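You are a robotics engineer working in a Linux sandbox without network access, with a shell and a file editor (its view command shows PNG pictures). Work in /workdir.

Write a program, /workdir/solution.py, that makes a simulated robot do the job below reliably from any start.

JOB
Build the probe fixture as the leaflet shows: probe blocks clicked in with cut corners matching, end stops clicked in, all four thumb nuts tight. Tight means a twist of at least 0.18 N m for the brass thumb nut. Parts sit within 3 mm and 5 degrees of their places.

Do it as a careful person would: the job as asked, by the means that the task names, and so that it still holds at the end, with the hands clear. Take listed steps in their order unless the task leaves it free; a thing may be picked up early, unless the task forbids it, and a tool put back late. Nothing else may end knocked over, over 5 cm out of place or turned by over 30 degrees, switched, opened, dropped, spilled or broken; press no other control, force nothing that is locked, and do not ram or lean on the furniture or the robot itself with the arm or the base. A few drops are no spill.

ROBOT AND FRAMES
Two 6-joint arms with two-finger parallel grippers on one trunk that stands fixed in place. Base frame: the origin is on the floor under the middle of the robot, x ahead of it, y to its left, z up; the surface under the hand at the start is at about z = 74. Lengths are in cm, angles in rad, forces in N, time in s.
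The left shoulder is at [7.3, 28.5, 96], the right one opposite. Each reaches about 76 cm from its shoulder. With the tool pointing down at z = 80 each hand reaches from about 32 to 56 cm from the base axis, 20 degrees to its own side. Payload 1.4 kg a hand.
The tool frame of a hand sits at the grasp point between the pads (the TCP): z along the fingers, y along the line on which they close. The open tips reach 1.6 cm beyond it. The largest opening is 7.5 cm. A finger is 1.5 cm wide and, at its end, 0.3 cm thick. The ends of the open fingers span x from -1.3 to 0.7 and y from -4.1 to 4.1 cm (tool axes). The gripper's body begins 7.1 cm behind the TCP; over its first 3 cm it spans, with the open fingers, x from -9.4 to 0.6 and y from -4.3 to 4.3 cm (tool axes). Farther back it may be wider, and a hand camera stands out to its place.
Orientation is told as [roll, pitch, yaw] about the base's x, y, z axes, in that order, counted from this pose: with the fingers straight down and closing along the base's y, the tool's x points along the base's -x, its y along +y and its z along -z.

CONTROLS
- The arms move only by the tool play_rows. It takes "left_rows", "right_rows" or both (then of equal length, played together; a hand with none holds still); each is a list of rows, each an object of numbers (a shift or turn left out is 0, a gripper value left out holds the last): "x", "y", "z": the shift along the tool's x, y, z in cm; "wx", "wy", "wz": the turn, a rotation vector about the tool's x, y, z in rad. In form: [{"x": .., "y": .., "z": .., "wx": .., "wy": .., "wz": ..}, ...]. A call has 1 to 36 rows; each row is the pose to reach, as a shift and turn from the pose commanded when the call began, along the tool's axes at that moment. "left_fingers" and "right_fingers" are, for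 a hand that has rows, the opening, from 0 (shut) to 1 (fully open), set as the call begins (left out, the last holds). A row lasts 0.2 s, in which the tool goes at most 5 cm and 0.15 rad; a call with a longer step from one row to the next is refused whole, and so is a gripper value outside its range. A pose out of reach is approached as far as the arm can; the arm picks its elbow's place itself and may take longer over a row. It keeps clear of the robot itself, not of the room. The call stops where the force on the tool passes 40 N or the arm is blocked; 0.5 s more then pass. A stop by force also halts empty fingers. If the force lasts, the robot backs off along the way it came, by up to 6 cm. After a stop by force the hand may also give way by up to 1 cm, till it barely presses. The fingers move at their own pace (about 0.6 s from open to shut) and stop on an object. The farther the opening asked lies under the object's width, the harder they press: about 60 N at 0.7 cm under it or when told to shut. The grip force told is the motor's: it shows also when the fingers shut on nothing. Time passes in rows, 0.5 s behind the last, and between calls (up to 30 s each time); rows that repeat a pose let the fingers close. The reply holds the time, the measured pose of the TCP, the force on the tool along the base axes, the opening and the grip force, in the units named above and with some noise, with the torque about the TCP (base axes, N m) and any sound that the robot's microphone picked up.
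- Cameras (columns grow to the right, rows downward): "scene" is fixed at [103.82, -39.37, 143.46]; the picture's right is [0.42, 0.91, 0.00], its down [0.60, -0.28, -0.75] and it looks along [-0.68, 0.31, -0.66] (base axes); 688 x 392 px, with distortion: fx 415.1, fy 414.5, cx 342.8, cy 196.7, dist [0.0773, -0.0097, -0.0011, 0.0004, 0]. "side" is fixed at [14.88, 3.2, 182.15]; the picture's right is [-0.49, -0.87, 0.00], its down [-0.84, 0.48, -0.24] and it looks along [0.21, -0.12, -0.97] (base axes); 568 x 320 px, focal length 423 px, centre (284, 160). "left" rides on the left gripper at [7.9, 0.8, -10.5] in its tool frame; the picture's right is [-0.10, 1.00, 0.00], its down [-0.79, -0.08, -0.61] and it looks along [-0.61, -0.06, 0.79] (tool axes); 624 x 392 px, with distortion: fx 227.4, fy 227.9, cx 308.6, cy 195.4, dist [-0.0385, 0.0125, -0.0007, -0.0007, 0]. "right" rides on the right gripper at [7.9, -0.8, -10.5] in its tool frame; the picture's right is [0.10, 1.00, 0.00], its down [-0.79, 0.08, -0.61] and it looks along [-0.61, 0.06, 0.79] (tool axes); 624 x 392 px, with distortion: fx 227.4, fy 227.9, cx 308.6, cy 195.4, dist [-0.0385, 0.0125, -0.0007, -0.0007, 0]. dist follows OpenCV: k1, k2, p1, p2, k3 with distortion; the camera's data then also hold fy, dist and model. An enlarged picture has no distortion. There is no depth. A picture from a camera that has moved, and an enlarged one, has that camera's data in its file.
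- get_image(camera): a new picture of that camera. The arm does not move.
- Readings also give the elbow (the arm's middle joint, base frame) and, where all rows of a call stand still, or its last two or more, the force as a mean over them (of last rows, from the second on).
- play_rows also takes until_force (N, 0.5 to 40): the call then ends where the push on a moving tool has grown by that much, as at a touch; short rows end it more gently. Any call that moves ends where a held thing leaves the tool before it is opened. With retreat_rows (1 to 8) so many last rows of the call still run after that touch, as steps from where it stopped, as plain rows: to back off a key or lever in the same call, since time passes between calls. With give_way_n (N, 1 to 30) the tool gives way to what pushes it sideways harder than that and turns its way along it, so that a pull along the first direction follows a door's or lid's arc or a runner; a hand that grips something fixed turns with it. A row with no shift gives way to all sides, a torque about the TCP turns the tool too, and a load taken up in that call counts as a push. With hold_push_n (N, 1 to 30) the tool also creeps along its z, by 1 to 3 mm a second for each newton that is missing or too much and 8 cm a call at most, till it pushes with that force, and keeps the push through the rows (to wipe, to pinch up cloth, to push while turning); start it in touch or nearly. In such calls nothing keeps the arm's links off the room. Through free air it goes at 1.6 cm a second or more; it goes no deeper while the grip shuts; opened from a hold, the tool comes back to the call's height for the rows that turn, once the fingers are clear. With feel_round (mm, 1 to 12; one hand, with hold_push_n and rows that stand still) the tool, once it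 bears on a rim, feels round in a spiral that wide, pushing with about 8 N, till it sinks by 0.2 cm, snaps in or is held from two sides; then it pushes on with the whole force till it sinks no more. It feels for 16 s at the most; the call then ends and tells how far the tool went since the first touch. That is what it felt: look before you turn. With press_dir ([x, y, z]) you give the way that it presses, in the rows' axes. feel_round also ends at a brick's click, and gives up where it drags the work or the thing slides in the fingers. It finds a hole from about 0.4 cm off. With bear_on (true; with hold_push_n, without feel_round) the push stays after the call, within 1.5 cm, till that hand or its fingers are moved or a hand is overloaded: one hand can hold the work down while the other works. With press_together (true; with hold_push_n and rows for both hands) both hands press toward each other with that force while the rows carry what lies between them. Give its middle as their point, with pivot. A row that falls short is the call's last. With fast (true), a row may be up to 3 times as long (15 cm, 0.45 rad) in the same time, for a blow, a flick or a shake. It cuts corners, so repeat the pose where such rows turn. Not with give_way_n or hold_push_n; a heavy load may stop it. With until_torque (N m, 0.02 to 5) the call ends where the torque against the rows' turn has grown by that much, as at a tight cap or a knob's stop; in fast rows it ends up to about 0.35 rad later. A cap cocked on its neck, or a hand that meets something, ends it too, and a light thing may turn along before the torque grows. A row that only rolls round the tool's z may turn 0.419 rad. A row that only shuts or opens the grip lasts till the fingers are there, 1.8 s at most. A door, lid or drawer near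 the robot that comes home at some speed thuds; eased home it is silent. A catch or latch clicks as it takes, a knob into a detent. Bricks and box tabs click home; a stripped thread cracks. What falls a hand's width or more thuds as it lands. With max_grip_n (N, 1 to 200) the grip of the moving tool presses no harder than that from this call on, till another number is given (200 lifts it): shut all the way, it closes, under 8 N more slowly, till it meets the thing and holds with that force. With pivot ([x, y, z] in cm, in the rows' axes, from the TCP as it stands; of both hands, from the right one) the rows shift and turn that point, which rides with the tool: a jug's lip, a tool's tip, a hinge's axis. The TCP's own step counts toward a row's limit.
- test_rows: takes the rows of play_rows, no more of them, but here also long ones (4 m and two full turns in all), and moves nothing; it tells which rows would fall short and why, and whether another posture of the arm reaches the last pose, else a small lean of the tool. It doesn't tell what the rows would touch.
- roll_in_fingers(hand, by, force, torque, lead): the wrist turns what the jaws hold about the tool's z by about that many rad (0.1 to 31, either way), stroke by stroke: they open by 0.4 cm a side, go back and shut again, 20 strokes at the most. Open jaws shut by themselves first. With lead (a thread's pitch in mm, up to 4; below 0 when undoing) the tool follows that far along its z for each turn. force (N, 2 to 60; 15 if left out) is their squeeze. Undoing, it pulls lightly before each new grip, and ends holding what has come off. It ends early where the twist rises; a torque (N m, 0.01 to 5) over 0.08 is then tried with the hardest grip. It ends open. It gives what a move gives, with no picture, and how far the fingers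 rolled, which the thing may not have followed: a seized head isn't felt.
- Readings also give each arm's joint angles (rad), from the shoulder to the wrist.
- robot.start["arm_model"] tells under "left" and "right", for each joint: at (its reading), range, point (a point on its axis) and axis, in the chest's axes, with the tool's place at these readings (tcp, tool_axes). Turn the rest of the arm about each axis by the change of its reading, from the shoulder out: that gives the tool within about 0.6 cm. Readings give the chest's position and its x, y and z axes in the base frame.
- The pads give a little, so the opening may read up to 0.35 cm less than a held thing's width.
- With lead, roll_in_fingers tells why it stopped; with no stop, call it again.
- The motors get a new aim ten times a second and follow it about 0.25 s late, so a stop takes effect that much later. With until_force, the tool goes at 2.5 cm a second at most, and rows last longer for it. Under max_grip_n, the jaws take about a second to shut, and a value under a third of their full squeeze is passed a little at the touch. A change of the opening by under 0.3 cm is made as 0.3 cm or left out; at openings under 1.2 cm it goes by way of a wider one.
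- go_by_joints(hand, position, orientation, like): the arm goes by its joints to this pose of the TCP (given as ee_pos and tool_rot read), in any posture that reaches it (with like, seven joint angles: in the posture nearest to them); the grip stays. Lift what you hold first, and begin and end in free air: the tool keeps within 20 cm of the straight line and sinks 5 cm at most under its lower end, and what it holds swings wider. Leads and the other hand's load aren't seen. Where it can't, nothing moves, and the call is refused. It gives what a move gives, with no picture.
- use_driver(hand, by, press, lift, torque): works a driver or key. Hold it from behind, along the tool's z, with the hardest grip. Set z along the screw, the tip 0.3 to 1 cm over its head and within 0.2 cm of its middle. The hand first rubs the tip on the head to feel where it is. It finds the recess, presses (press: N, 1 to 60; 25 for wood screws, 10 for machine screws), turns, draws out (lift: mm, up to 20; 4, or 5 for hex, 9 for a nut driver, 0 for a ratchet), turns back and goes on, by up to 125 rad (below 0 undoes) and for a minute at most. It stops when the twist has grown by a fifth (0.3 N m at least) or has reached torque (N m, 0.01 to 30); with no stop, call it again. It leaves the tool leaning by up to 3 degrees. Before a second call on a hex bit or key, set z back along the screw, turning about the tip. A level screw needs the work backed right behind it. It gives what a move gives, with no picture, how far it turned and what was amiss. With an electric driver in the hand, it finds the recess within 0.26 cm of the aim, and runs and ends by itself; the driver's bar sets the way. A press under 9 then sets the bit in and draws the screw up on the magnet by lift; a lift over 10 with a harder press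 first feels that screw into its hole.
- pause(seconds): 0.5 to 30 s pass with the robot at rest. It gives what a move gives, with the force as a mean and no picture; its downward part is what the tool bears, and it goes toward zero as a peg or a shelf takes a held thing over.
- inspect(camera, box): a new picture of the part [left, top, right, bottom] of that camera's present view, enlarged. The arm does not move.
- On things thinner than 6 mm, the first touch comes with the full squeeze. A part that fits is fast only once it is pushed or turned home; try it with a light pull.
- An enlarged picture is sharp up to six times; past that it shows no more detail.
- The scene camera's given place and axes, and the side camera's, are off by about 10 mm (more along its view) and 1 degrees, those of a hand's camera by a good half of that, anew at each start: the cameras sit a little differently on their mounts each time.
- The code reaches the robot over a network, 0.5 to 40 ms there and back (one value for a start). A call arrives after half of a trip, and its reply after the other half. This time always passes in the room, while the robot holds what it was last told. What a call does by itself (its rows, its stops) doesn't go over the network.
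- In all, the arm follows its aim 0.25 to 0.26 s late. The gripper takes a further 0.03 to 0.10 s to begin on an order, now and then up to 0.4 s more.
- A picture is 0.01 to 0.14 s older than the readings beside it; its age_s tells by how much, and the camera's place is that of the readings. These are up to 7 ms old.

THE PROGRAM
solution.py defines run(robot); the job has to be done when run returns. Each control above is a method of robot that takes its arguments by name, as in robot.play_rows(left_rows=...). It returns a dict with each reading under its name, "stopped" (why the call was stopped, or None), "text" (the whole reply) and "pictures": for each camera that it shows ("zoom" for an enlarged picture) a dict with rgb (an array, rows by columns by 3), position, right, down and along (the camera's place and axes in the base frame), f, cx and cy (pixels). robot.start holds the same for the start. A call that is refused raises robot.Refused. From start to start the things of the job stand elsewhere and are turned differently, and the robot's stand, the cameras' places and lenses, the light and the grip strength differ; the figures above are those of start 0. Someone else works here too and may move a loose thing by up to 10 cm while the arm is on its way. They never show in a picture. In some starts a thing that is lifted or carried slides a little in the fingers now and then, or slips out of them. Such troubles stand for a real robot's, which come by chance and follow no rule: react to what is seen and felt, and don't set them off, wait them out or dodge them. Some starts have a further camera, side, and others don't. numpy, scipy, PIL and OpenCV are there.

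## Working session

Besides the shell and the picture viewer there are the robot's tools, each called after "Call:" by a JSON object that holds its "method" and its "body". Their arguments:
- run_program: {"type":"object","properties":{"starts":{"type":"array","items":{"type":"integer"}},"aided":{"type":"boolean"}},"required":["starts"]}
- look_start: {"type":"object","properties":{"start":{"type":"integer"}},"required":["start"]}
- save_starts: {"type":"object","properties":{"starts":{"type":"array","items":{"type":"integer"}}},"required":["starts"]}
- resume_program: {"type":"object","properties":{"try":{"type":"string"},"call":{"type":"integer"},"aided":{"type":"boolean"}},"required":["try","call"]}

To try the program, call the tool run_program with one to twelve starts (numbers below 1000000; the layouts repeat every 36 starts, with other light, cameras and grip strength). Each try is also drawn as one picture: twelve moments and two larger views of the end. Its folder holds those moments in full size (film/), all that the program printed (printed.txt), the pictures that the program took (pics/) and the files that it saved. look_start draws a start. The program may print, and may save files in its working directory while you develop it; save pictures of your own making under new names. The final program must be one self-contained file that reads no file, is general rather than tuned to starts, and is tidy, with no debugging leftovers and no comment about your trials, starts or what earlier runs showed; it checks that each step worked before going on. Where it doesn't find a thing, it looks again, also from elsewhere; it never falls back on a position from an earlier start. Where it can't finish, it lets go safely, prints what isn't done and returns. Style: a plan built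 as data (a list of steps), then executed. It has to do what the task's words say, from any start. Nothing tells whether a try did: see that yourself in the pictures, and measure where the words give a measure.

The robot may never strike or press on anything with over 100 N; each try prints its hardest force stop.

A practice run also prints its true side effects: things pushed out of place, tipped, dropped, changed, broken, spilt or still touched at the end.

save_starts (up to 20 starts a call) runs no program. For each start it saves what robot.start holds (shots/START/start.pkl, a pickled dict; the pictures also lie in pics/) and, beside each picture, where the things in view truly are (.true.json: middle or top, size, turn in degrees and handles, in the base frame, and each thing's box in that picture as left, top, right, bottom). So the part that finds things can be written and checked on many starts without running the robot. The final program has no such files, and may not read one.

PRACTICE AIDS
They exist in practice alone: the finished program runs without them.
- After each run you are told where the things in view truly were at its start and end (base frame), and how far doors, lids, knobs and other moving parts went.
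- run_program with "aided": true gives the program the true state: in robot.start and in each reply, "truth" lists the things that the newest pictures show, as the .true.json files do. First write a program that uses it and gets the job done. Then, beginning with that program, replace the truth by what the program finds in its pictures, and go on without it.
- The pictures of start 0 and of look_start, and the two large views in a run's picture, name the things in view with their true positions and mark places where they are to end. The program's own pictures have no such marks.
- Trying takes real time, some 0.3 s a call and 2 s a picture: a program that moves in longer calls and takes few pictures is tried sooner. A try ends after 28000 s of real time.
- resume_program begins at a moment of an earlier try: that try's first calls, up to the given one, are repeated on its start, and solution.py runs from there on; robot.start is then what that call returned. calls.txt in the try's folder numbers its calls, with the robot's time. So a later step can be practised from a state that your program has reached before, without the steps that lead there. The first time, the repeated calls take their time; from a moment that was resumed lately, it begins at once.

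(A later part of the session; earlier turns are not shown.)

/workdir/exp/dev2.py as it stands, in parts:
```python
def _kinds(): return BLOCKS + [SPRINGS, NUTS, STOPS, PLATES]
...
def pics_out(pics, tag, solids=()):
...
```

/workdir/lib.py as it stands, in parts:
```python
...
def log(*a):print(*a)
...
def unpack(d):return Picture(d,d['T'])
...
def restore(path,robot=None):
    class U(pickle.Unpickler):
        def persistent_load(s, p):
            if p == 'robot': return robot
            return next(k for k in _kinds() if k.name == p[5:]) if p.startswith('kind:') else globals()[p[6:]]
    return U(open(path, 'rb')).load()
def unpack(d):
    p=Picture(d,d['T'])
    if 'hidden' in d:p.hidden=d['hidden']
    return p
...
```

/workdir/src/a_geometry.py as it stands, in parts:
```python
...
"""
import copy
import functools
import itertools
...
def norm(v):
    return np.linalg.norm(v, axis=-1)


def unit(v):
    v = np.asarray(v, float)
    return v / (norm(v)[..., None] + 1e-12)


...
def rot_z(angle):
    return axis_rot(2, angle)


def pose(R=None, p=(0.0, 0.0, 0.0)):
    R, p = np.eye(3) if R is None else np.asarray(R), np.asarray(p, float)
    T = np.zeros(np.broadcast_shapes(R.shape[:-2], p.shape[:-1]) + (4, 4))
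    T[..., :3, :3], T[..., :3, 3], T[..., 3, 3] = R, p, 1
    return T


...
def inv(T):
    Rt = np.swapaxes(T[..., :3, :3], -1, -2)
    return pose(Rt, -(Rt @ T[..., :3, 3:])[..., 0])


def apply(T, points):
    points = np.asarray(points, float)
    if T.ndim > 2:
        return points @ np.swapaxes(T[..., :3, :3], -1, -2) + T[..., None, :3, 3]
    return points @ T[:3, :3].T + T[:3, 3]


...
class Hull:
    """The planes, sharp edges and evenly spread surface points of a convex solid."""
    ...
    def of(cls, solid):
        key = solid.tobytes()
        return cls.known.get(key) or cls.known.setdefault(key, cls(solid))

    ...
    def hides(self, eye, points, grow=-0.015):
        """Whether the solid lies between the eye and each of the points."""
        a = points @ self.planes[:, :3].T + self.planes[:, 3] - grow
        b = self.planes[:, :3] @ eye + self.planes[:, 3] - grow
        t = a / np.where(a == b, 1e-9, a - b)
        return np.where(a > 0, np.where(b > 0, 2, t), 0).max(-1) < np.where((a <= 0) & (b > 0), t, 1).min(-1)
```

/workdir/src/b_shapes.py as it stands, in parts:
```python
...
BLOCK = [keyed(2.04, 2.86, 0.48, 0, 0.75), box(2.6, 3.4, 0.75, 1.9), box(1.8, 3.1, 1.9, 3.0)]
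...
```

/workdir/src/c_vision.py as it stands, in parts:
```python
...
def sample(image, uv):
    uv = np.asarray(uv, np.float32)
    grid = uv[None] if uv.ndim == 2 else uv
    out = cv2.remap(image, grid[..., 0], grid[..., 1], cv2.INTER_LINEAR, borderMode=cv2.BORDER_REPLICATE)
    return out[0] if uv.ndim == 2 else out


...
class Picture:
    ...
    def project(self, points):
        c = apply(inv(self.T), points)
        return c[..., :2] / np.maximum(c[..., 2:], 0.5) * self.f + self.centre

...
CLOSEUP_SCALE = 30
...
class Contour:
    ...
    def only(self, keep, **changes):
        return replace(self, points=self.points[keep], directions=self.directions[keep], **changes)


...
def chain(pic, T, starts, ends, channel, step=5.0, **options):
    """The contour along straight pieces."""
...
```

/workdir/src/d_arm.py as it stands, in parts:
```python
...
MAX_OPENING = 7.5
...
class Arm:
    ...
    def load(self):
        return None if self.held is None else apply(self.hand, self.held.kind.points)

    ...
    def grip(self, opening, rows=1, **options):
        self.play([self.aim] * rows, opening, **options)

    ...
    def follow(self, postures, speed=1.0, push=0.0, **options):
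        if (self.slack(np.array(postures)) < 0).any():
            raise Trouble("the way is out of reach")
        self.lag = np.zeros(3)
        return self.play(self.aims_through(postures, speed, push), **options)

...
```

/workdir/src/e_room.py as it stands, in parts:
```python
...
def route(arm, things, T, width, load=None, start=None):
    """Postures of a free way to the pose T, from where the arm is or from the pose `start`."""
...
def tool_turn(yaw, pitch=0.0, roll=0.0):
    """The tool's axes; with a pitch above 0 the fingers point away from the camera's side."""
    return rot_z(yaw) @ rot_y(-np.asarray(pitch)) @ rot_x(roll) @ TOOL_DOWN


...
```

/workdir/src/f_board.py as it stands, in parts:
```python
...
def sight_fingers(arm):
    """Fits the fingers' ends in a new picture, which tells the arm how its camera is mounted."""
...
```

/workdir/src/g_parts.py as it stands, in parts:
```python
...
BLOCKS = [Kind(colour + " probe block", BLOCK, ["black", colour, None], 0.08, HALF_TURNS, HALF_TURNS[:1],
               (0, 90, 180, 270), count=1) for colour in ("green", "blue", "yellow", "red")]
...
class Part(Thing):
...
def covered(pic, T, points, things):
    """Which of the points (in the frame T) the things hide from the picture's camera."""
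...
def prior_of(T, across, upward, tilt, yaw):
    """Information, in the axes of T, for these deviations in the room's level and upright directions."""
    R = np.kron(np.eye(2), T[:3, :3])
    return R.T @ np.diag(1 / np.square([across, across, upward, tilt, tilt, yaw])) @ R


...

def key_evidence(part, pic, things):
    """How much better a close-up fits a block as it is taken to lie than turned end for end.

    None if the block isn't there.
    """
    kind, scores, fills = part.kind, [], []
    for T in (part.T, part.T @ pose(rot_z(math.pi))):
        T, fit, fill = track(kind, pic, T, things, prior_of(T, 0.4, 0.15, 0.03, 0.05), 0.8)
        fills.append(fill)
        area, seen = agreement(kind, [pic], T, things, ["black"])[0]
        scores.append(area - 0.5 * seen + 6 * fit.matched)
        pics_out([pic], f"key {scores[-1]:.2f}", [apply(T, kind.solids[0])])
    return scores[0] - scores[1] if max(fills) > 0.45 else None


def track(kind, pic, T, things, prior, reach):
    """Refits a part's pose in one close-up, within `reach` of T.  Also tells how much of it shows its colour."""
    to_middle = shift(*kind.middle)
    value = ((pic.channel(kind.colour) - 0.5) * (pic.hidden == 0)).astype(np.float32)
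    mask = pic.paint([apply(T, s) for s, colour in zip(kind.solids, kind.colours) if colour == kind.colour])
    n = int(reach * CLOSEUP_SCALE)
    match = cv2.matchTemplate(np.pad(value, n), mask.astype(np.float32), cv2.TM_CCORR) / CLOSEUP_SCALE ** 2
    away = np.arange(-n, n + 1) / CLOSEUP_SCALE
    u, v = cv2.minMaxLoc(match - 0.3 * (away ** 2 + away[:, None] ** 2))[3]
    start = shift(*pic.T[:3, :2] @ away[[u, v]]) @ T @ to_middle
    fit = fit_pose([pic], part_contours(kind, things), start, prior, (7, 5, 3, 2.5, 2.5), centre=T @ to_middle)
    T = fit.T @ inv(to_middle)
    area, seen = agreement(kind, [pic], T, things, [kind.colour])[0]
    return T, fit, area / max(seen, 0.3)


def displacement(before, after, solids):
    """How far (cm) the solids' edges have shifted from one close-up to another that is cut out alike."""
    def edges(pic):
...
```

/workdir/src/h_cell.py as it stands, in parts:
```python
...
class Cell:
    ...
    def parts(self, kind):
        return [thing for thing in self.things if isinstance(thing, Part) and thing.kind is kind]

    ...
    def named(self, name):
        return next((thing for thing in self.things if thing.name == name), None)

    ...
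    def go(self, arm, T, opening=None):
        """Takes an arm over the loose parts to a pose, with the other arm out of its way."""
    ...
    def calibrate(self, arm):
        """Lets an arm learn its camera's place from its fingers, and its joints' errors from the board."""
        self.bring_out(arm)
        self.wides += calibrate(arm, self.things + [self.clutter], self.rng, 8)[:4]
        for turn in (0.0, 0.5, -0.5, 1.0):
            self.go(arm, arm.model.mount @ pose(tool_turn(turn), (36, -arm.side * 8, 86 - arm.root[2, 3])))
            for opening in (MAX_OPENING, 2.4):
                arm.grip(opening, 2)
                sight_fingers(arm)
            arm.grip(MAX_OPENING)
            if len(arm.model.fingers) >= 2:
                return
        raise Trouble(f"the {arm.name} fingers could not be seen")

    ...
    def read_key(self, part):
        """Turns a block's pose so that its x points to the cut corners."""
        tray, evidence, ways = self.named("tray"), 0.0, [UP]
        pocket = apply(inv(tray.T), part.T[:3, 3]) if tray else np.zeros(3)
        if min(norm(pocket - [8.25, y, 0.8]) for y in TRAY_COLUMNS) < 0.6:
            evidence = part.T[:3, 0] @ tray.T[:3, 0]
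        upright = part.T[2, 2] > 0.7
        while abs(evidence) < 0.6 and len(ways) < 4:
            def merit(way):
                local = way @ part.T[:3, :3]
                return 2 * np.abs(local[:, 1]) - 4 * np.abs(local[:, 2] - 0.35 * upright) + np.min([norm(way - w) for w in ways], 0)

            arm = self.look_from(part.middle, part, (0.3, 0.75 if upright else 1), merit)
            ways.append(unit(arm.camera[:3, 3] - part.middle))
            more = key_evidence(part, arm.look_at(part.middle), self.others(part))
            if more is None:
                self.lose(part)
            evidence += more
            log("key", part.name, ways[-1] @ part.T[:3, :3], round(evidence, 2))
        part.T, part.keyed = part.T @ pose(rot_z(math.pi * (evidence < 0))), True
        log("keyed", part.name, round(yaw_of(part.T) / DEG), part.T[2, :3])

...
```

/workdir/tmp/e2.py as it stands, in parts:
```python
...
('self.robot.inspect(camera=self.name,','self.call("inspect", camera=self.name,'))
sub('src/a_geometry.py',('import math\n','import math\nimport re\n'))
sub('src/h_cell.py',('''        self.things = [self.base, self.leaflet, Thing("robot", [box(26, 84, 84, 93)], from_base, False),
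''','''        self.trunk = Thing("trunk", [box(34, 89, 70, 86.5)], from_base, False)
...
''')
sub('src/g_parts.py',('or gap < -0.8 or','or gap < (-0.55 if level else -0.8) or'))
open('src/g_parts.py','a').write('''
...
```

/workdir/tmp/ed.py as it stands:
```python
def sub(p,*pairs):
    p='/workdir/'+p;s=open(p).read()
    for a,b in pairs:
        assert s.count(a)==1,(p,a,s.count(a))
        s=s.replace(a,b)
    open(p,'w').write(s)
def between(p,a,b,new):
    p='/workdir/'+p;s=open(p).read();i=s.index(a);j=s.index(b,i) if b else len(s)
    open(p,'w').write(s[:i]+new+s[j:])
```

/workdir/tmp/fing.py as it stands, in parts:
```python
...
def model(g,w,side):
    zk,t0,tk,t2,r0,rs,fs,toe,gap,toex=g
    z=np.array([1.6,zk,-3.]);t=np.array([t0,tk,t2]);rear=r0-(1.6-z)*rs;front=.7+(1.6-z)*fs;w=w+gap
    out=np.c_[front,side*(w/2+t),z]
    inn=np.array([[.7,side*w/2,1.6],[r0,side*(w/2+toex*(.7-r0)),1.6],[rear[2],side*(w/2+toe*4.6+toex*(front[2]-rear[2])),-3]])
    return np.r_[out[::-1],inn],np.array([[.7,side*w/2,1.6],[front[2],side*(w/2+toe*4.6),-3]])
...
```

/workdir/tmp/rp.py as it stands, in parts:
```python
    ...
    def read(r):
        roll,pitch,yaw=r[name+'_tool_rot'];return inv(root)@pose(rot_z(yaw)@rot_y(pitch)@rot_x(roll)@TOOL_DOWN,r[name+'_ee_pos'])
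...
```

```bash
cd /workdir && export OMP_NUM_THREADS=1 && cat tmp/ed.py && cat src/f_board.py | sed -n 95,166p && cat src/e_room.py
```

```text
def sub(p,*pairs):
    p='/workdir/'+p;s=open(p).read()
    for a,b in pairs:
        assert s.count(a)==1,(p,a,s.count(a))
        s=s.replace(a,b)
    open(p,'w').write(s)
def between(p,a,b,new):
    p='/workdir/'+p;s=open(p).read();i=s.index(a);j=s.index(b,i) if b else len(s)
    open(p,'w').write(s[:i]+new+s[j:])
def refit(thing, pics, things, prior, blur):
    """The pose of a thing with marks as pictures show it, given a prior's information in its own axes; and the fit."""
    back = np.linalg.inv(twists(thing.T))
    fit = fit_marks(pics, [thing], things, back.T @ prior @ back, blur)
    log("refit", thing.name, round(fit.matched, 2), fit.count, six(fit.T @ thing.T) * [1, 1, 1, 57, 57, 57])
    return fit.T @ thing.T, fit


def find_leaflet(pics):
    """The pose at which the pictures best show the leaflet's lower and side edges as the rim of white paper."""
    wide, high = np.ptp(LEAFLET, axis=0)[1:]
    t = np.linspace(0.03, 0.97, 12)
    rim = np.concatenate([np.c_[0 * t - 0.3, y + 0 * t, z * t] for y, z in (((t - 0.5) * wide, 0), (wide / 2, high), (-wide / 2, high))])
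    inward = np.repeat([[0, 0, 1], [0, -1, 0], [0, 1, 0]], len(t), 0)
    best, steps = np.array([15.0, 0.0, 0.0]), np.array([0.8, 1.0, 2 * DEG])
    for n, gap in ((8, 0.9), (3, 0.4)):
        grid = best + steps * np.array(list(itertools.product(range(-n, n + 1), repeat=3)))
        T = pose(rot_z(grid[:, 2]) @ rot_y(LEAFLET_LEAN), grid * [1, 1, 0])
        inner, outer, score = apply(T, rim + gap * inward), apply(T, rim - gap * inward), 0
        for pic in pics:
            a, b = pic.project(inner), pic.project(outer)
            seen = pic.inside(a) & pic.inside(b) & (pic.depth(inner) > 4) & (sample(pic.hidden, a) + sample(pic.hidden, b) == 0)
            paper, beyond = sample(pic.channel("rgb"), a), sample(pic.channel("rgb"), b)
            white = ramp(paper.min(-1) / np.percentile(pic.rgb[::8, ::8].min(-1), 97), 0.45, 0.7)
            score = score + (seen * (white * ramp((paper - beyond).max(-1), 3, 25) - 0.25)).sum(1)
        best, steps = grid[score.argmax()], steps / 3
    return T[score.argmax()]


def sight_fingers(arm):
    """Fits the fingers' ends in a new picture, which tells the arm how its camera is mounted."""
    rims = [((FINGER_RIM + [0, arm.width / 2, 0]) * [1, side, 1])[::-side] for side in (-1, 1)]

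    def contours(pic, T):
        return [chain(pic, T, rim[:-1], rim[1:], "dark", 3.0, least=0.25) for rim in rims]

    pic = arm.look(apply(arm.tool, np.concatenate(rims)), 12 if arm.model.fingers else 25)
    pic.T, pic.hidden = np.eye(4), 0 * pic.hidden
    spread = [0.6, 0.6, 0.9, DEG, DEG, DEG]
    widest = pic.f * (0.012 if arm.model.fingers else 0.075)
    fit = fit_pose([pic], contours, inv(arm.model.eye), spread, [*np.geomspace(widest, 2.5, 6), 2, 2])
    log("fingers", arm.name, arm.width, round(fit.matched, 2), fit.count, (six(arm.model.eye @ fit.T) * [10, 10, 10, 57, 57, 57]).round(1))
    if fit.matched > 0.5 and fit.count > 30:
        arm.model.add_fingers(fit)
        return True
    return False


def calibrate(arm, things, rng, count):
    """Looks at the board from postures that tell the most about the arm, till it has so many sights."""
    model, pics, misses = arm.model, [], 0
    typical = np.diag(np.square([0.1, 0.1, 0.1, 0.25 * DEG, 0.25 * DEG, 0.15 * DEG]))
    for _ in range(4 * count):
        if len(model.sights) >= count:
            return pics
        if misses >= 3:
            model.sights, pics, misses = [], [], 0
            model.learn()
        early = len(model.sights) < 2
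        tools, q = viewpoints(arm, things, BOARD_TOP * UP, 28 if early else 21, 38, rng, 6.0 if early else 3.0,
                              steepness=(0.8 if early else 0.55, 1))
        corners = apply(inv(tools @ model.eye), BOARD)
        slopes = corners[..., :2] / np.maximum(corners[..., 2:], 1.0)
        shown = ((np.abs(slopes[..., 0]) < 1.3) & (slopes[..., 1] > -0.82) & (slopes[..., 1] < 0.1)).mean(-1)
        J = model.camera_slopes(q)[1]
        gain = np.linalg.slogdet(J @ model.covariance @ np.swapaxes(J, 1, 2) + typical)[1] - np.linalg.slogdet(typical)[1]
        worth = (1 if early else gain) / (2 + np.abs(q - arm.q).max(-1)) * shown ** 2
        arm.follow(route(arm, things, tools[np.argmax(worth)], arm.width))
        pic = arm.look(BOARD if len(model.sights) > 3 else None, 10)
        found = locate(arm, arm.q, pic, [thing for thing in things if thing.name == "base"], things)
        pics, misses = (pics + [pic], 0) if found else (pics, misses + 1)
    raise Trouble("the board could not be seen well enough")


# ---------------------------------------------------------------- the workplace and free moves

@dataclass(eq=False)
class Thing:
    """Something in the workplace: convex solids in its own frame, and that frame's pose."""
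    name: str
    solids: list
    T: np.ndarray = None
    solid: bool = True      # False for a zone that is merely kept clear of
    marks: list = ()        # shapes, with their channels and contour options, by which a camera finds it
    fixed: bool = False     # whether it is where it is to stay

    def placed(self):
        return [apply(self.T, solid) for solid in self.solids]

    def distance(self, points):
        """From points to the boxes (or, for round solids, cylinders) around the solids."""
        local, least = apply(inv(self.T), points), np.inf
        for solid in self.solids:
            low, high = solid.min(0), solid.max(0)
            half, p = (high - low) / 2, np.abs(local - (low + high) / 2)
            if len(solid) > 24:
                p = np.stack([norm(p[..., :2]) - half[0], p[..., 2] - half[2]], -1)
            else:
                p = p - half
            least = np.minimum(least, norm(np.maximum(p, 0)) + np.minimum(p.max(-1), 0))
        return least


def clearance(things, tools, width, load=None, cap=2.5, table=True):
    """Least gap between the things and the gripper (with a load's points) at each of the tool poses."""
    points, radii = gripper_points(width)
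    if load is not None:
        points, radii = np.r_[points, load], np.r_[radii, np.zeros(len(load))]
    world = apply(tools.reshape(-1, 4, 4), points)
    bottoms = world[..., 2] - radii
    gaps = np.minimum(bottoms, cap) if table else np.full(bottoms.shape, cap)
    low, high = (world - radii[:, None]).min(1) - cap, (world + radii[:, None]).max(1) + cap
    for thing in things:
        corners = np.concatenate(thing.placed())
        a, b = corners.min(0), corners.max(0)
        rows, columns = np.nonzero(((low < b) & (high > a)).all(1)[:, None] & (bottoms < b[2] + cap))
        near = ((np.abs(world[rows, columns, :2] - (a + b)[:2] / 2) - (b - a)[:2] / 2).max(-1) < cap + radii[columns])
        rows, columns = rows[near], columns[near]
        gaps[rows, columns] = np.minimum(gaps[rows, columns], thing.distance(world[rows, columns]) - radii[columns])
    return gaps.min(1).reshape(tools.shape[:-2])


def raised(arm, T, rise):
    """A posture above the pose T, drawn toward the shoulder as far as the reach asks for."""
    inward = unit((arm.model.mount[:3, 3] - T[:3, 3]) * [1, 1, 0])
    q = arm.joints(np.array([shift(*(UP * rise + inward * rise * k)) @ T for k in (0, 0.3, 0.6, 1, 1.5, -0.4)]))
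    return q[np.argmax(arm.slack(q) > 0.02)]


def route(arm, things, T, width, load=None, start=None):
    """Postures of a free way to the pose T, from where the arm is or from the pose `start`."""
    start = arm.tool if start is None else start
    first, last = arm.joints(start), arm.joints(T)
    ends = np.maximum(clearance(things, np.array([start, T]), width, load), 0)
    best = (-0.25, None)
    for up, down in ((0, 0), (3, 0), (0, 3), (3, 3), (7, 2), (2, 7), (7, 7), (12, 4), (4, 12), (12, 12), (18, 18)):
        way = [first] + [raised(arm, P, rise) for P, rise in ((start, up), (T, down)) if rise] + [last]
        if (arm.slack(np.array(way[1:])) < 0).any():
            continue
        counts = [int(np.abs(b - a).max() / 0.035) + 3 for a, b in zip(way, way[1:])]
        tools = arm.model.tool(np.concatenate([np.linspace(a, b, n) for a, b, n in zip(way, way[1:], counts)]))
        tools = arm.correction @ tools
        steps = inv(tools[:-1]) @ tools[1:]
        gone = np.r_[0, np.cumsum(norm(steps[:, :3, 3]) + 5 * norm(rotvec(steps[:, :3, :3])))]
        need = np.minimum(np.minimum(ends[0] + 0.12 * gone, ends[1] + 0.12 * (gone[-1] - gone)), 2.0)
        spare = (clearance(things, tools, width, load) - need).min()
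        if spare > -0.05:
            return way[1:]
        best = max(best, (spare, way[1:]), key=lambda option: option[0])
    if best[1] is None:
        raise Trouble("no free way found")
    return best[1]


def tool_turn(yaw, pitch=0.0, roll=0.0):
    """The tool's axes; with a pitch above 0 the fingers point away from the camera's side."""
    return rot_z(yaw) @ rot_y(-np.asarray(pitch)) @ rot_x(roll) @ TOOL_DOWN


def viewpoints(arm, things, target, near, far, rng, margin=2.5, band=(-0.5, -0.17), lean=0.4, steepness=(0.0, 1.0)):
    """Free tool poses, and their postures, from which the camera sees the target in this band of its picture."""
    n = 3000
    heading = math.atan2(*(target - arm.model.mount[:3, 3])[1::-1])
    R = tool_turn(heading + rng.uniform(-2, 2, n), rng.normal(0.1, lean, n), rng.normal(0, 0.3, n))
    rays = unit(np.c_[rng.uniform(-0.6, 0.6, n), rng.uniform(*band, n), np.ones(n)])
    seen_at = apply(arm.model.eye, rays * rng.uniform(near, far, (n, 1)))
    T = pose(R, target - (R @ seen_at[..., None])[..., 0])
    q = arm.joints(T)
    steep = unit((T @ arm.model.eye)[:, :3, 3] - target)[:, 2]
    keep = np.flatnonzero((arm.slack(q) > 0.12) & (T[:, 2, 3] > margin + 1) & (steep > steepness[0]) & (steep < steepness[1]))[:160]
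    if not len(keep):
        return T[keep], q[keep]
    keep = keep[clearance(things, T[keep], MAX_OPENING, None, margin + 0.1) > margin]
    return T[keep], q[keep]
```

```bash
cd /workdir && cat src/i_grasps.py && cat exp/dev.py exp/dev2.py exp/full.py exp/res.py
```

```text
# ---------------------------------------------------------------- planning grasps and regrasps

PITCHES = np.arange(-180, 180, 7.5) * DEG
HOVER = 4.5
WIDE, NARROW = 1.8, 0.7             # how much wider than a part the fingers open


class Holds:
    """The ways to hold a kind of part, by class (closing and pitch) and by the pads' offset."""

    @staticmethod
    @functools.lru_cache(maxsize=None)
    def of(kind):
        return Holds(kind)

    def __init__(self, kind):
        half = np.ptp(kind.solids[kind.main], axis=0) / 2
        yaws, self.pitches = (a.ravel() for a in np.meshgrid(np.array(kind.closings) * DEG, PITCHES, indexing="ij"))
        R = tool_turn(yaws, self.pitches)
        self.widths = (2 * np.abs(R[:, :, 1]) @ half).round(2)
        offsets = np.array([(x, 0, z) for x in (0, -0.3, 0.3, -0.55, 0.55) for z in (0, -0.3, 0.2, 0.4, 0.6)])
        places = kind.middle + offsets @ np.swapaxes(rot_z(yaws), 1, 2) - (R @ PAD)[:, None]
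        self.tools = pose(R[:, None], places)
        grid = np.stack(np.meshgrid(np.linspace(-1, 1, 15) * (not kind.round), 0, np.linspace(-1, 1, 15)), -1).reshape(-1, 3)
        face = (grid @ np.swapaxes(rot_z(yaws), 1, 2) * half)[:, None]
        x, _, z = np.moveaxis(apply(inv(self.tools), face + kind.middle), -1, 0)
        touch = (ramp(z, 1.6, 1.3) * ramp(x, 0.68, 0.35) * ramp(x + 0.5 * (1.6 - z), -0.8, -0.45))[..., None] + 1e-6
        centre = (touch * face).sum(2) / touch.sum(2)
        extent = np.sqrt((touch * (face - centre[:, :, None]) ** 2).sum((2, 3)) / touch.sum((2, 3)))
        self.costs = 2.5 * norm(centre[..., :2]) + 12 * np.maximum(0.42 - extent, 0) + 0.3 * norm(offsets)
        self.costs[(extent < 0.14) | (touch.max((2, 3)) < 0.6)] = np.inf
        if kind is PLATES:
            self.costs[clearance([], shift(z=-PLATE_TOP) @ self.tools, 2.0) < 0.2] = np.inf


def reach_costs(arm, tools, least=0.045):
    """What it costs to have the tool at these poses and above them; infinite if it is out of reach."""
    slack = np.minimum(*(arm.slack(arm.joints(shift(z=z) @ tools)) for z in (0, HOVER)))
    lean = np.arccos(np.clip(-tools[..., 2, 2], -1, 1))
    return np.where(slack > least, 2.5 * ramp(slack, 0.25, 0.04) ** 2 + 1.5 * lean ** 2, np.inf)


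def room_costs(things, tools, width):
    """What it costs that the fingers at these poses have little room to open; and how far they may open."""
    shut, narrow, wide = (clearance(things, tools, width + more, cap=0.5) for more in (0, NARROW, WIDE))
    gaps = np.array([np.minimum(shut, narrow), np.minimum(shut, np.minimum(narrow, wide))])
    costs = np.where(gaps > -0.05, 5 * ramp(gaps, 0.45, -0.05) ** 2, np.inf) + [[0.8], [0]]
    return costs.min(0), width + np.where(costs[1] <= costs[0], WIDE, NARROW)


def hold_costs(arm, kind, poses, things, sweep=0):
    """For each hold, at the best of these poses of the part: its cost, that pose's index, the opening.

    With a sweep, the arm has to reach so many further poses in a row as well.
    """
    holds = Holds.of(kind)
    nominal = poses[:, None] @ holds.tools[:, 0]
    reach = reach_costs(arm, nominal)
    reach = np.max([np.roll(reach, k, 0) for k in range(sweep + 1)], 0)
    reach[np.abs(nominal[..., 2, 1]) > 0.6] = np.inf
    reach[np.isfinite(reach)] += np.where(clearance([], nominal[np.isfinite(reach)], 2.0) > -0.9, 0, np.inf)
    costs = reach[:, :, None] + np.where(np.isfinite(holds.costs), 0, np.inf)
    openings = np.zeros(costs.shape)
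    for width in np.unique(holds.widths):
        i, j, k = np.nonzero(np.isfinite(costs) & (holds.widths == width)[:, None])
        for part in np.array_split(np.arange(len(i)), len(i) // 600 + 1) if len(i) else ():
            index = i[part], j[part], k[part]
            room, openings[index] = room_costs(things, poses[index[0]] @ holds.tools[index[1:]], width)
            costs[index] += room
    best = costs.argmin(0)
    return costs.min(0), best, np.take_along_axis(openings, best[None], 0)[0]


def rested(kind, R, spot):
    """Poses of a part that is turned by R and touches the table, with its middle over the spots."""
    low = (kind.corners @ np.swapaxes(R, -1, -2))[..., 2].min(-1)
    return pose(R, np.asarray(spot) - (R @ kind.middle) * [1, 1, 0] - low[..., None] * UP)


@dataclass
class Move:
    """One pick and put.  `hold` is the tool's pose in the part's frame; without `rest` the part goes to its place."""
    cost: float
    arm: Arm
    start: np.ndarray
    hold: np.ndarray
    width: float
    opening: float
    rest: np.ndarray = None


def plan_move(arms, part, goals, sweep, things, spots, shun):
    """The first move of the cheapest way to get a part to one of the goal poses, resting it on the table if need be."""
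    kind, holds = part.kind, Holds.of(part.kind)
    copies, others = kind.copies(part.T), [thing for thing in things if thing is not part]
    now, which, openings = (np.array(a) for a in zip(*[hold_costs(arm, kind, copies, others) for arm in arms]))
    now = now + holds.costs + np.array([shun(arm, copies[i] @ holds.tools) for arm, i in zip(arms, which)])
    finish = np.array([hold_costs(arm, kind, goals, others, sweep)[0] for arm in arms]) + 1.5 * holds.pitches[:, None] ** 2

    def move(costs):
        index = np.unravel_index(np.argmin(costs), costs.shape)
        return Move(costs[index], arms[index[0]], copies[which[index]], holds.tools[index[1:]], holds.widths[index[1]],
                    openings[index]), index

    direct = move(now + finish)[0]
    if direct.cost < 7 or not len(spots):
        return direct

    # Rests on the table, by side, spot and yaw; `value` is the cost still to come from each.
    sides = [np.eye(3)] + [rot_y(k * math.pi / 2) for k in (1, -1) if kind is not SPRINGS] \
        + [rot_x(k * math.pi / 2) for k in (1, -1) if not kind.round]
    turns = np.array(ALL_ROUND) @ np.array(sides)[:, None]
    rests = rested(kind, turns[:, None], np.array(spots)[:, None]).reshape(len(sides), -1, 4, 4)
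    lows = np.array([clearance([], T @ holds.tools, 2.0, cap=0.5) for T in rests[:, 0]])
    level = np.abs((rests[:, :1] @ holds.tools[:, 0])[..., 2, 1:2]) < 0.1
    table = np.where((lows > 0.05) & level, 5 * ramp(lows, 0.45, -0.05) ** 2, np.inf)
    reach = np.full((len(arms), len(sides), rests.shape[1], len(holds.tools)), np.inf)
    for side, classes in enumerate(np.isfinite(table).any(-1)):
        for a, arm in enumerate(arms):
            reach[a, side][:, classes] = reach_costs(arm, rests[side][:, None] @ holds.tools[classes, 0])
    taking = reach.copy()
    if kind.round:
        taking[:, 0] = reach[:, 0].reshape(len(arms), len(spots), 24, -1).min(2).repeat(24, 1)
    most_tip = 1 if kind is SPRINGS else 3
    onward = finish
    for _ in range(3):
        value = (taking + (table + holds.costs + onward[:, None]).min(-1)[:, :, None]).min((0, 3)) + 3
        putting = (reach + value[:, :, None]).min(2)[..., None] + table
        tipped = np.array([np.roll(putting.reshape(*putting.shape[:2], -1, len(PITCHES), putting.shape[-1]), -tip, 3)
                           .reshape(putting.shape) + 0.45 * tip ** 2 for tip in range(-most_tip, most_tip + 1)])
        onward = np.minimum(finish, tipped.min((0, 2)))
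    detour, (a, c, k) = move(now + tipped.min((0, 2)))
    if direct.cost <= detour.cost:
        return direct
    tip, side = np.unravel_index(np.argmin(tipped[:, a, :, c, k]), (len(tipped), len(sides)))
    c = c - c % len(PITCHES) + (c + tip - most_tip) % len(PITCHES)
    node = np.argmin(reach[a, side, :, c] + value[side])
    R = rests[side, node, :3, :3] @ holds.tools[c, k, :3, :3] @ detour.hold[:3, :3].T
    return replace(detour, rest=rested(kind, R, spots[node // 24]))


def plan_press(arms, part, things):
    """The grasp of a part that stands in its place in which an arm gives way the least under a push."""
    holds, copies, moves = Holds.of(part.kind), part.kind.copies(part.T), []
    for arm in arms:
        costs, which, openings = hold_costs(arm, part.kind, copies, things)
        give = np.abs(arm.lead_for(arm.joints(copies[which] @ holds.tools), 30 * UP, part.middle)).max(-1)
        costs = np.nan_to_num(costs + holds.costs + 60 * give, nan=np.inf, posinf=np.inf)
        index = np.unravel_index(costs.argmin(), costs.shape)
        moves.append(Move(costs[index], arm, copies[which[index]], holds.tools[index], holds.widths[index[0]], openings[index]))
    move = min(moves, key=lambda move: move.cost)
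    if not np.isfinite(move.cost):
        raise Trouble(f"the {part.name} can't be reached for pressing")
    return move


import pickle, time, os, sys, traceback
np.set_printoptions(precision=2, suppress=True, linewidth=200)
_LOG = open('log.txt', 'a', buffering=1)
class Rec:
    """records calls for offline replay"""
    def __init__(s, robot):
        s._r = robot; s.start = robot.start; s.Refused = robot.Refused; s.n = 0; s.t = robot.start.get('t', 0)
        s._f = open('rec.pkl', 'wb'); s._dump(('start', {}, robot.start)); s.npic = 0
    def _dump(s, item):
        name, kw, r = item
        if isinstance(r, dict):
            r = dict(r); r['pictures'] = {k: {**v, 'rgb': cv2.imencode('.png', v['rgb'])[1]} for k, v in (r.get('pictures') or {}).items()}
        pickle.dump((name, kw, r), s._f); s._f.flush()
    def __getattr__(s, name):
        def call(**kw):
            s.n += 1
            try: r = getattr(s._r, name)(**kw)
            except s.Refused as e:
                s._dump((name, kw, str(e))); raise
            s._dump((name, kw, r)); s.t = r.get('t', s.t)
            return r
        return call
_ROBOT = [None]
def log(*a):
    r = _ROBOT[0]
    print(f'[{r.n} {r.t:.0f}s]' if r else '', *a, file=_LOG)
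def dev(robot):
    _ROBOT[0] = robot if 'npic' in vars(robot) else Rec(robot)
    return _ROBOT[0]
def keep(name, obj):
    pickle.dump(obj, open(name + '.pkl', 'wb'))
def packpic(p, **kw):
    return dict(rgb=p.rgb, f=p.f, cx=p.centre[0] + .5, cy=p.centre[1] + .5, T=p.T, **kw)
def _kinds(): return BLOCKS + [SPRINGS, NUTS, STOPS]
def snap(state, tag):
    class P(pickle.Pickler):
        def persistent_id(s, o):
            if isinstance(o, Rec): return 'robot'
            if isinstance(o, Kind): return 'kind:' + o.name
            if isinstance(o, type) and globals().get(o.__name__) is o: return 'class:' + o.__name__
    P(open(f'snap_{tag}.pkl', 'wb')).dump(state)
    log('SNAP', tag, 'call', _ROBOT[0].n)
def restore(robot, path):
    class U(pickle.Unpickler):
        def persistent_load(s, p):
            if p == 'robot': return robot
            return next(k for k in _kinds() if k.name == p[5:]) if p.startswith('kind:') else globals()[p[6:]]
    return U(open('/workdir/runs/' + path, 'rb')).load()

def _kinds(): return BLOCKS + [SPRINGS, NUTS, STOPS, PLATES]
_NP = [0]
def pics_out(pics, tag, solids=()):
    if not _ROBOT[0]: return
    for pic in pics:
        im = pic.rgb.copy()
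        for so in solids:
            so = so[pic.depth(so) > 1]
            if len(so) > 2: cv2.polylines(im, [cv2.convexHull((np.clip(pic.project(so), -3000, 3000) * 16).astype(np.int32))], True, (255, 0, 255), 1, cv2.LINE_AA, 4)
        t = f'{_ROBOT[0].n} {tag}'
        cv2.putText(im, t, (4, 16), 0, .45, (0, 0, 0), 3); cv2.putText(im, t, (4, 16), 0, .45, (255, 255, 0), 1)
        _NP[0] += 1; cv2.imwrite(f'v{_ROBOT[0].n:04d}_{_NP[0]:04d}.jpg', im[..., ::-1])
def checkpoint(cell, k):
    for p in cell.wides + cell.views: p.channels = {}
    snap(cell, str(k))
    log('CPU', round(time.process_time()), 'wall', round(time.time() - _T0))
    if k >= STOP_AT: raise SystemExit0()
class SystemExit0(Exception): pass
_T0 = time.time()
STOP_AT = 99

_run0 = run
def run(robot):
    robot = dev(robot)
    try: _run0(robot)
    except SystemExit0: pass
    except Exception: print(traceback.format_exc()[-1200:]); log(traceback.format_exc())

def run(robot):
    robot = dev(robot)
    try:
        cell = restore(robot, SNAP)
        if 'prepare' in globals(): prepare(cell)
        for k in range(FROM, len(PLAN)):
            trouble = carry_out(cell, PLAN[k])
            if trouble: print('gave up', PLAN[k].task, trouble); break
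            log('DONE', PLAN[k].task); checkpoint(cell, k + 1)
        withdraw(cell)
    except SystemExit0: pass
    except Exception: print(traceback.format_exc()[-1200:]); log(traceback.format_exc())
```

```bash
cd /workdir && export OMP_NUM_THREADS=1 && python3 - <<'EOF'
exec(open('tmp/ed.py').read())
between('src/g_parts.py','def key_evidence','def track','''def key_evidence(part, pic, things):
    """How much more of its foot's edges (cm) a close-up shows of a block as it is taken to lie than turned end for end.

    None if the block isn't there.
    """
    body = replace(part.kind, colours=[None, part.kind.colour, None])
    T, _, fill = track(body, pic, part.T, things, prior_of(part.T, 0.4, 0.15, 0.03, 0.05), 0.8)
    if fill < 0.45:
        return None
    grey = cv2.GaussianBlur(np.log(pic.rgb.mean(-1).astype(np.float32) + 8), (0, 0), 0.9)
    slope = np.dstack([cv2.Sobel(grey, -1, *order) for order in ((1, 0), (0, 1))]) / 8
    sole, top = BLOCK[0][[0, 1, 2, 5, 4, 3]], BLOCK[0][[6, 7, 8, 11, 10, 9]]
    lines, scores = [], []
    for P in (T, T @ pose(rot_z(math.pi))):
        edge, eye = chain(pic, P, np.r_[sole, sole], np.r_[np.roll(sole, 1, 0), top], None, 1.0), apply(inv(P), pic.T[:3, 3])
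        edge = edge.only(~(Hull.of(BLOCK[0]).hides(eye, edge.points) | Hull.of(BLOCK[1]).hides(eye, edge.points, 0.08)
                           | covered(pic, P, edge.points, things)))
        uv = pic.project(apply(P, edge.points))
        along = (pic.project(apply(P, edge.points + 0.01 * edge.directions)) - uv) * 100 / CLOSEUP_SCALE
        lines.append((uv, np.c_[along[:, 1], -along[:, 0]]))
    for (uv, across), (rival, _) in zip(lines, lines[::-1]):
        own = (norm(uv[:, None] - rival) > 3).all(1) & (sample(pic.hidden, uv) == 0) if len(uv) else np.zeros(0, bool)
        if not own.any():
            return 0.0
        normal = unit(across[own])[:, None]
        step = np.abs((sample(slope, uv[own, None] + normal * np.arange(-5, 6)[:, None]) * normal).sum(-1))
        sharpness = np.clip((step[:, 3:8].max(1) - step[:, [0, 1, -2, -1]].mean(1)) / 0.05, -0.3, 1)
        scores.append((sharpness - 0.35) @ norm(across[own]) / CLOSEUP_SCALE)
    pics_out([pic], f"key {scores[0] - scores[1]:.2f}", [apply(T, BLOCK[0])])
    return scores[0] - scores[1]


''')
sub('src/h_cell.py',('''return 2 * np.abs(local[:, 1]) - 4 * np.abs(local[:, 2] - 0.35 * upright) + np.min([norm(way - w) for w in ways], 0)''',
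'''return 2 * np.abs(local[:, 0] * local[:, 1]) - 6 * np.abs(local[:, 2] - 0.3 * upright) \\
                    + np.min([norm(way - w) for w in ways], 0)'''),
('abs(evidence) < 0.6 and len(ways) < 4','abs(evidence) < 0.55 and len(ways) < 5'),
('''            self.go(arm, arm.model.mount @ pose(tool_turn(turn), (36, -arm.side * 8, 86 - arm.root[2, 3])))
            for opening in (MAX_OPENING, 2.4):
                arm.grip(opening, 2)
                sight_fingers(arm)
''','''            with contextlib.suppress(Trouble):
                self.go(arm, arm.model.mount @ pose(tool_turn(turn), (36, -arm.side * 8, 86 - arm.root[2, 3])))
            for opening in (MAX_OPENING, 2.4):
                arm.grip(opening, 2)
                sight_fingers(arm)
'''))
sub('src/f_board.py',('''        arm.follow(route(arm, things, tools[np.argmax(worth)], arm.width))
''','''        try:
            arm.follow(route(arm, things, tools[np.argmax(worth)], arm.width))
        except Trouble:
            continue
'''))
sub('src/a_geometry.py',('import copy\n','import contextlib\nimport copy\n'))
EOF
cat > tmp/t.py <<'EOF'
exec(open('/workdir/lib.py').read())
data=pickle.load(open('tmp/keydata.pkl','rb'))
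r=[]
for s,name,T,d,m,fill,old in data[::3]:
    kind=next(k for k in BLOCKS if k.name==name)
    r.append(key_evidence(Part(name,kind.solids,T,kind=kind),unpack(d),[]))
print(np.array([np.nan if a is None else a for a in r]))
for s in (2,5,21,14,19,24,12):
    c=restore(f'runs/031_start{s}/snap_0.pkl')
    print(s,[(k.name[:6],len(c.parts(k))) for k in _kinds() if len(c.parts(k))!=k.count],c.named('tray') is not None)
EOF
python3 tmp/t.py; for s in 2 5 21 14 19 24 12; do grep -h "SNAP\|CPU" runs/031_start$s/log.txt | tr '\n' ' '; echo; done; ./build.sh exp/dev.py exp/dev2.py exp/full.py exp/stop.py; cat exp/stop.py
```

```text
[ 1.2   0.     nan  0.37  0.25  0.    0.97  0.65  0.84  0.    0.91  0.65  0.67   nan  0.33  0.48  0.56  0.18  0.89  0.72  0.42  0.8   0.23  0.07 -0.31  0.06  0.43  0.2   0.68  0.57  0.64  0.34  0.46]
2 [('spring', 3)] True
5 [] True
21 [] True
14 [] True
19 [] True
24 [] True
12 [] True
[152 240s] SNAP 0 call 152 [152 240s] CPU 34 wall 447 
[96 159s] SNAP 0 call 96 [96 159s] CPU 30 wall 296 
[100 155s] SNAP 0 call 100 [100 155s] CPU 33 wall 293 
[83 134s] SNAP 0 call 83 [83 134s] CPU 28 wall 250 
[90 139s] SNAP 0 call 90 [90 139s] CPU 23 wall 253 
[71 111s] SNAP 0 call 71 [71 111s] CPU 20 wall 206 
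[94 146s] SNAP 0 call 94 [94 146s] CPU 28 wall 267 
STOP_AT = 99
ATTEMPTS = 4
```

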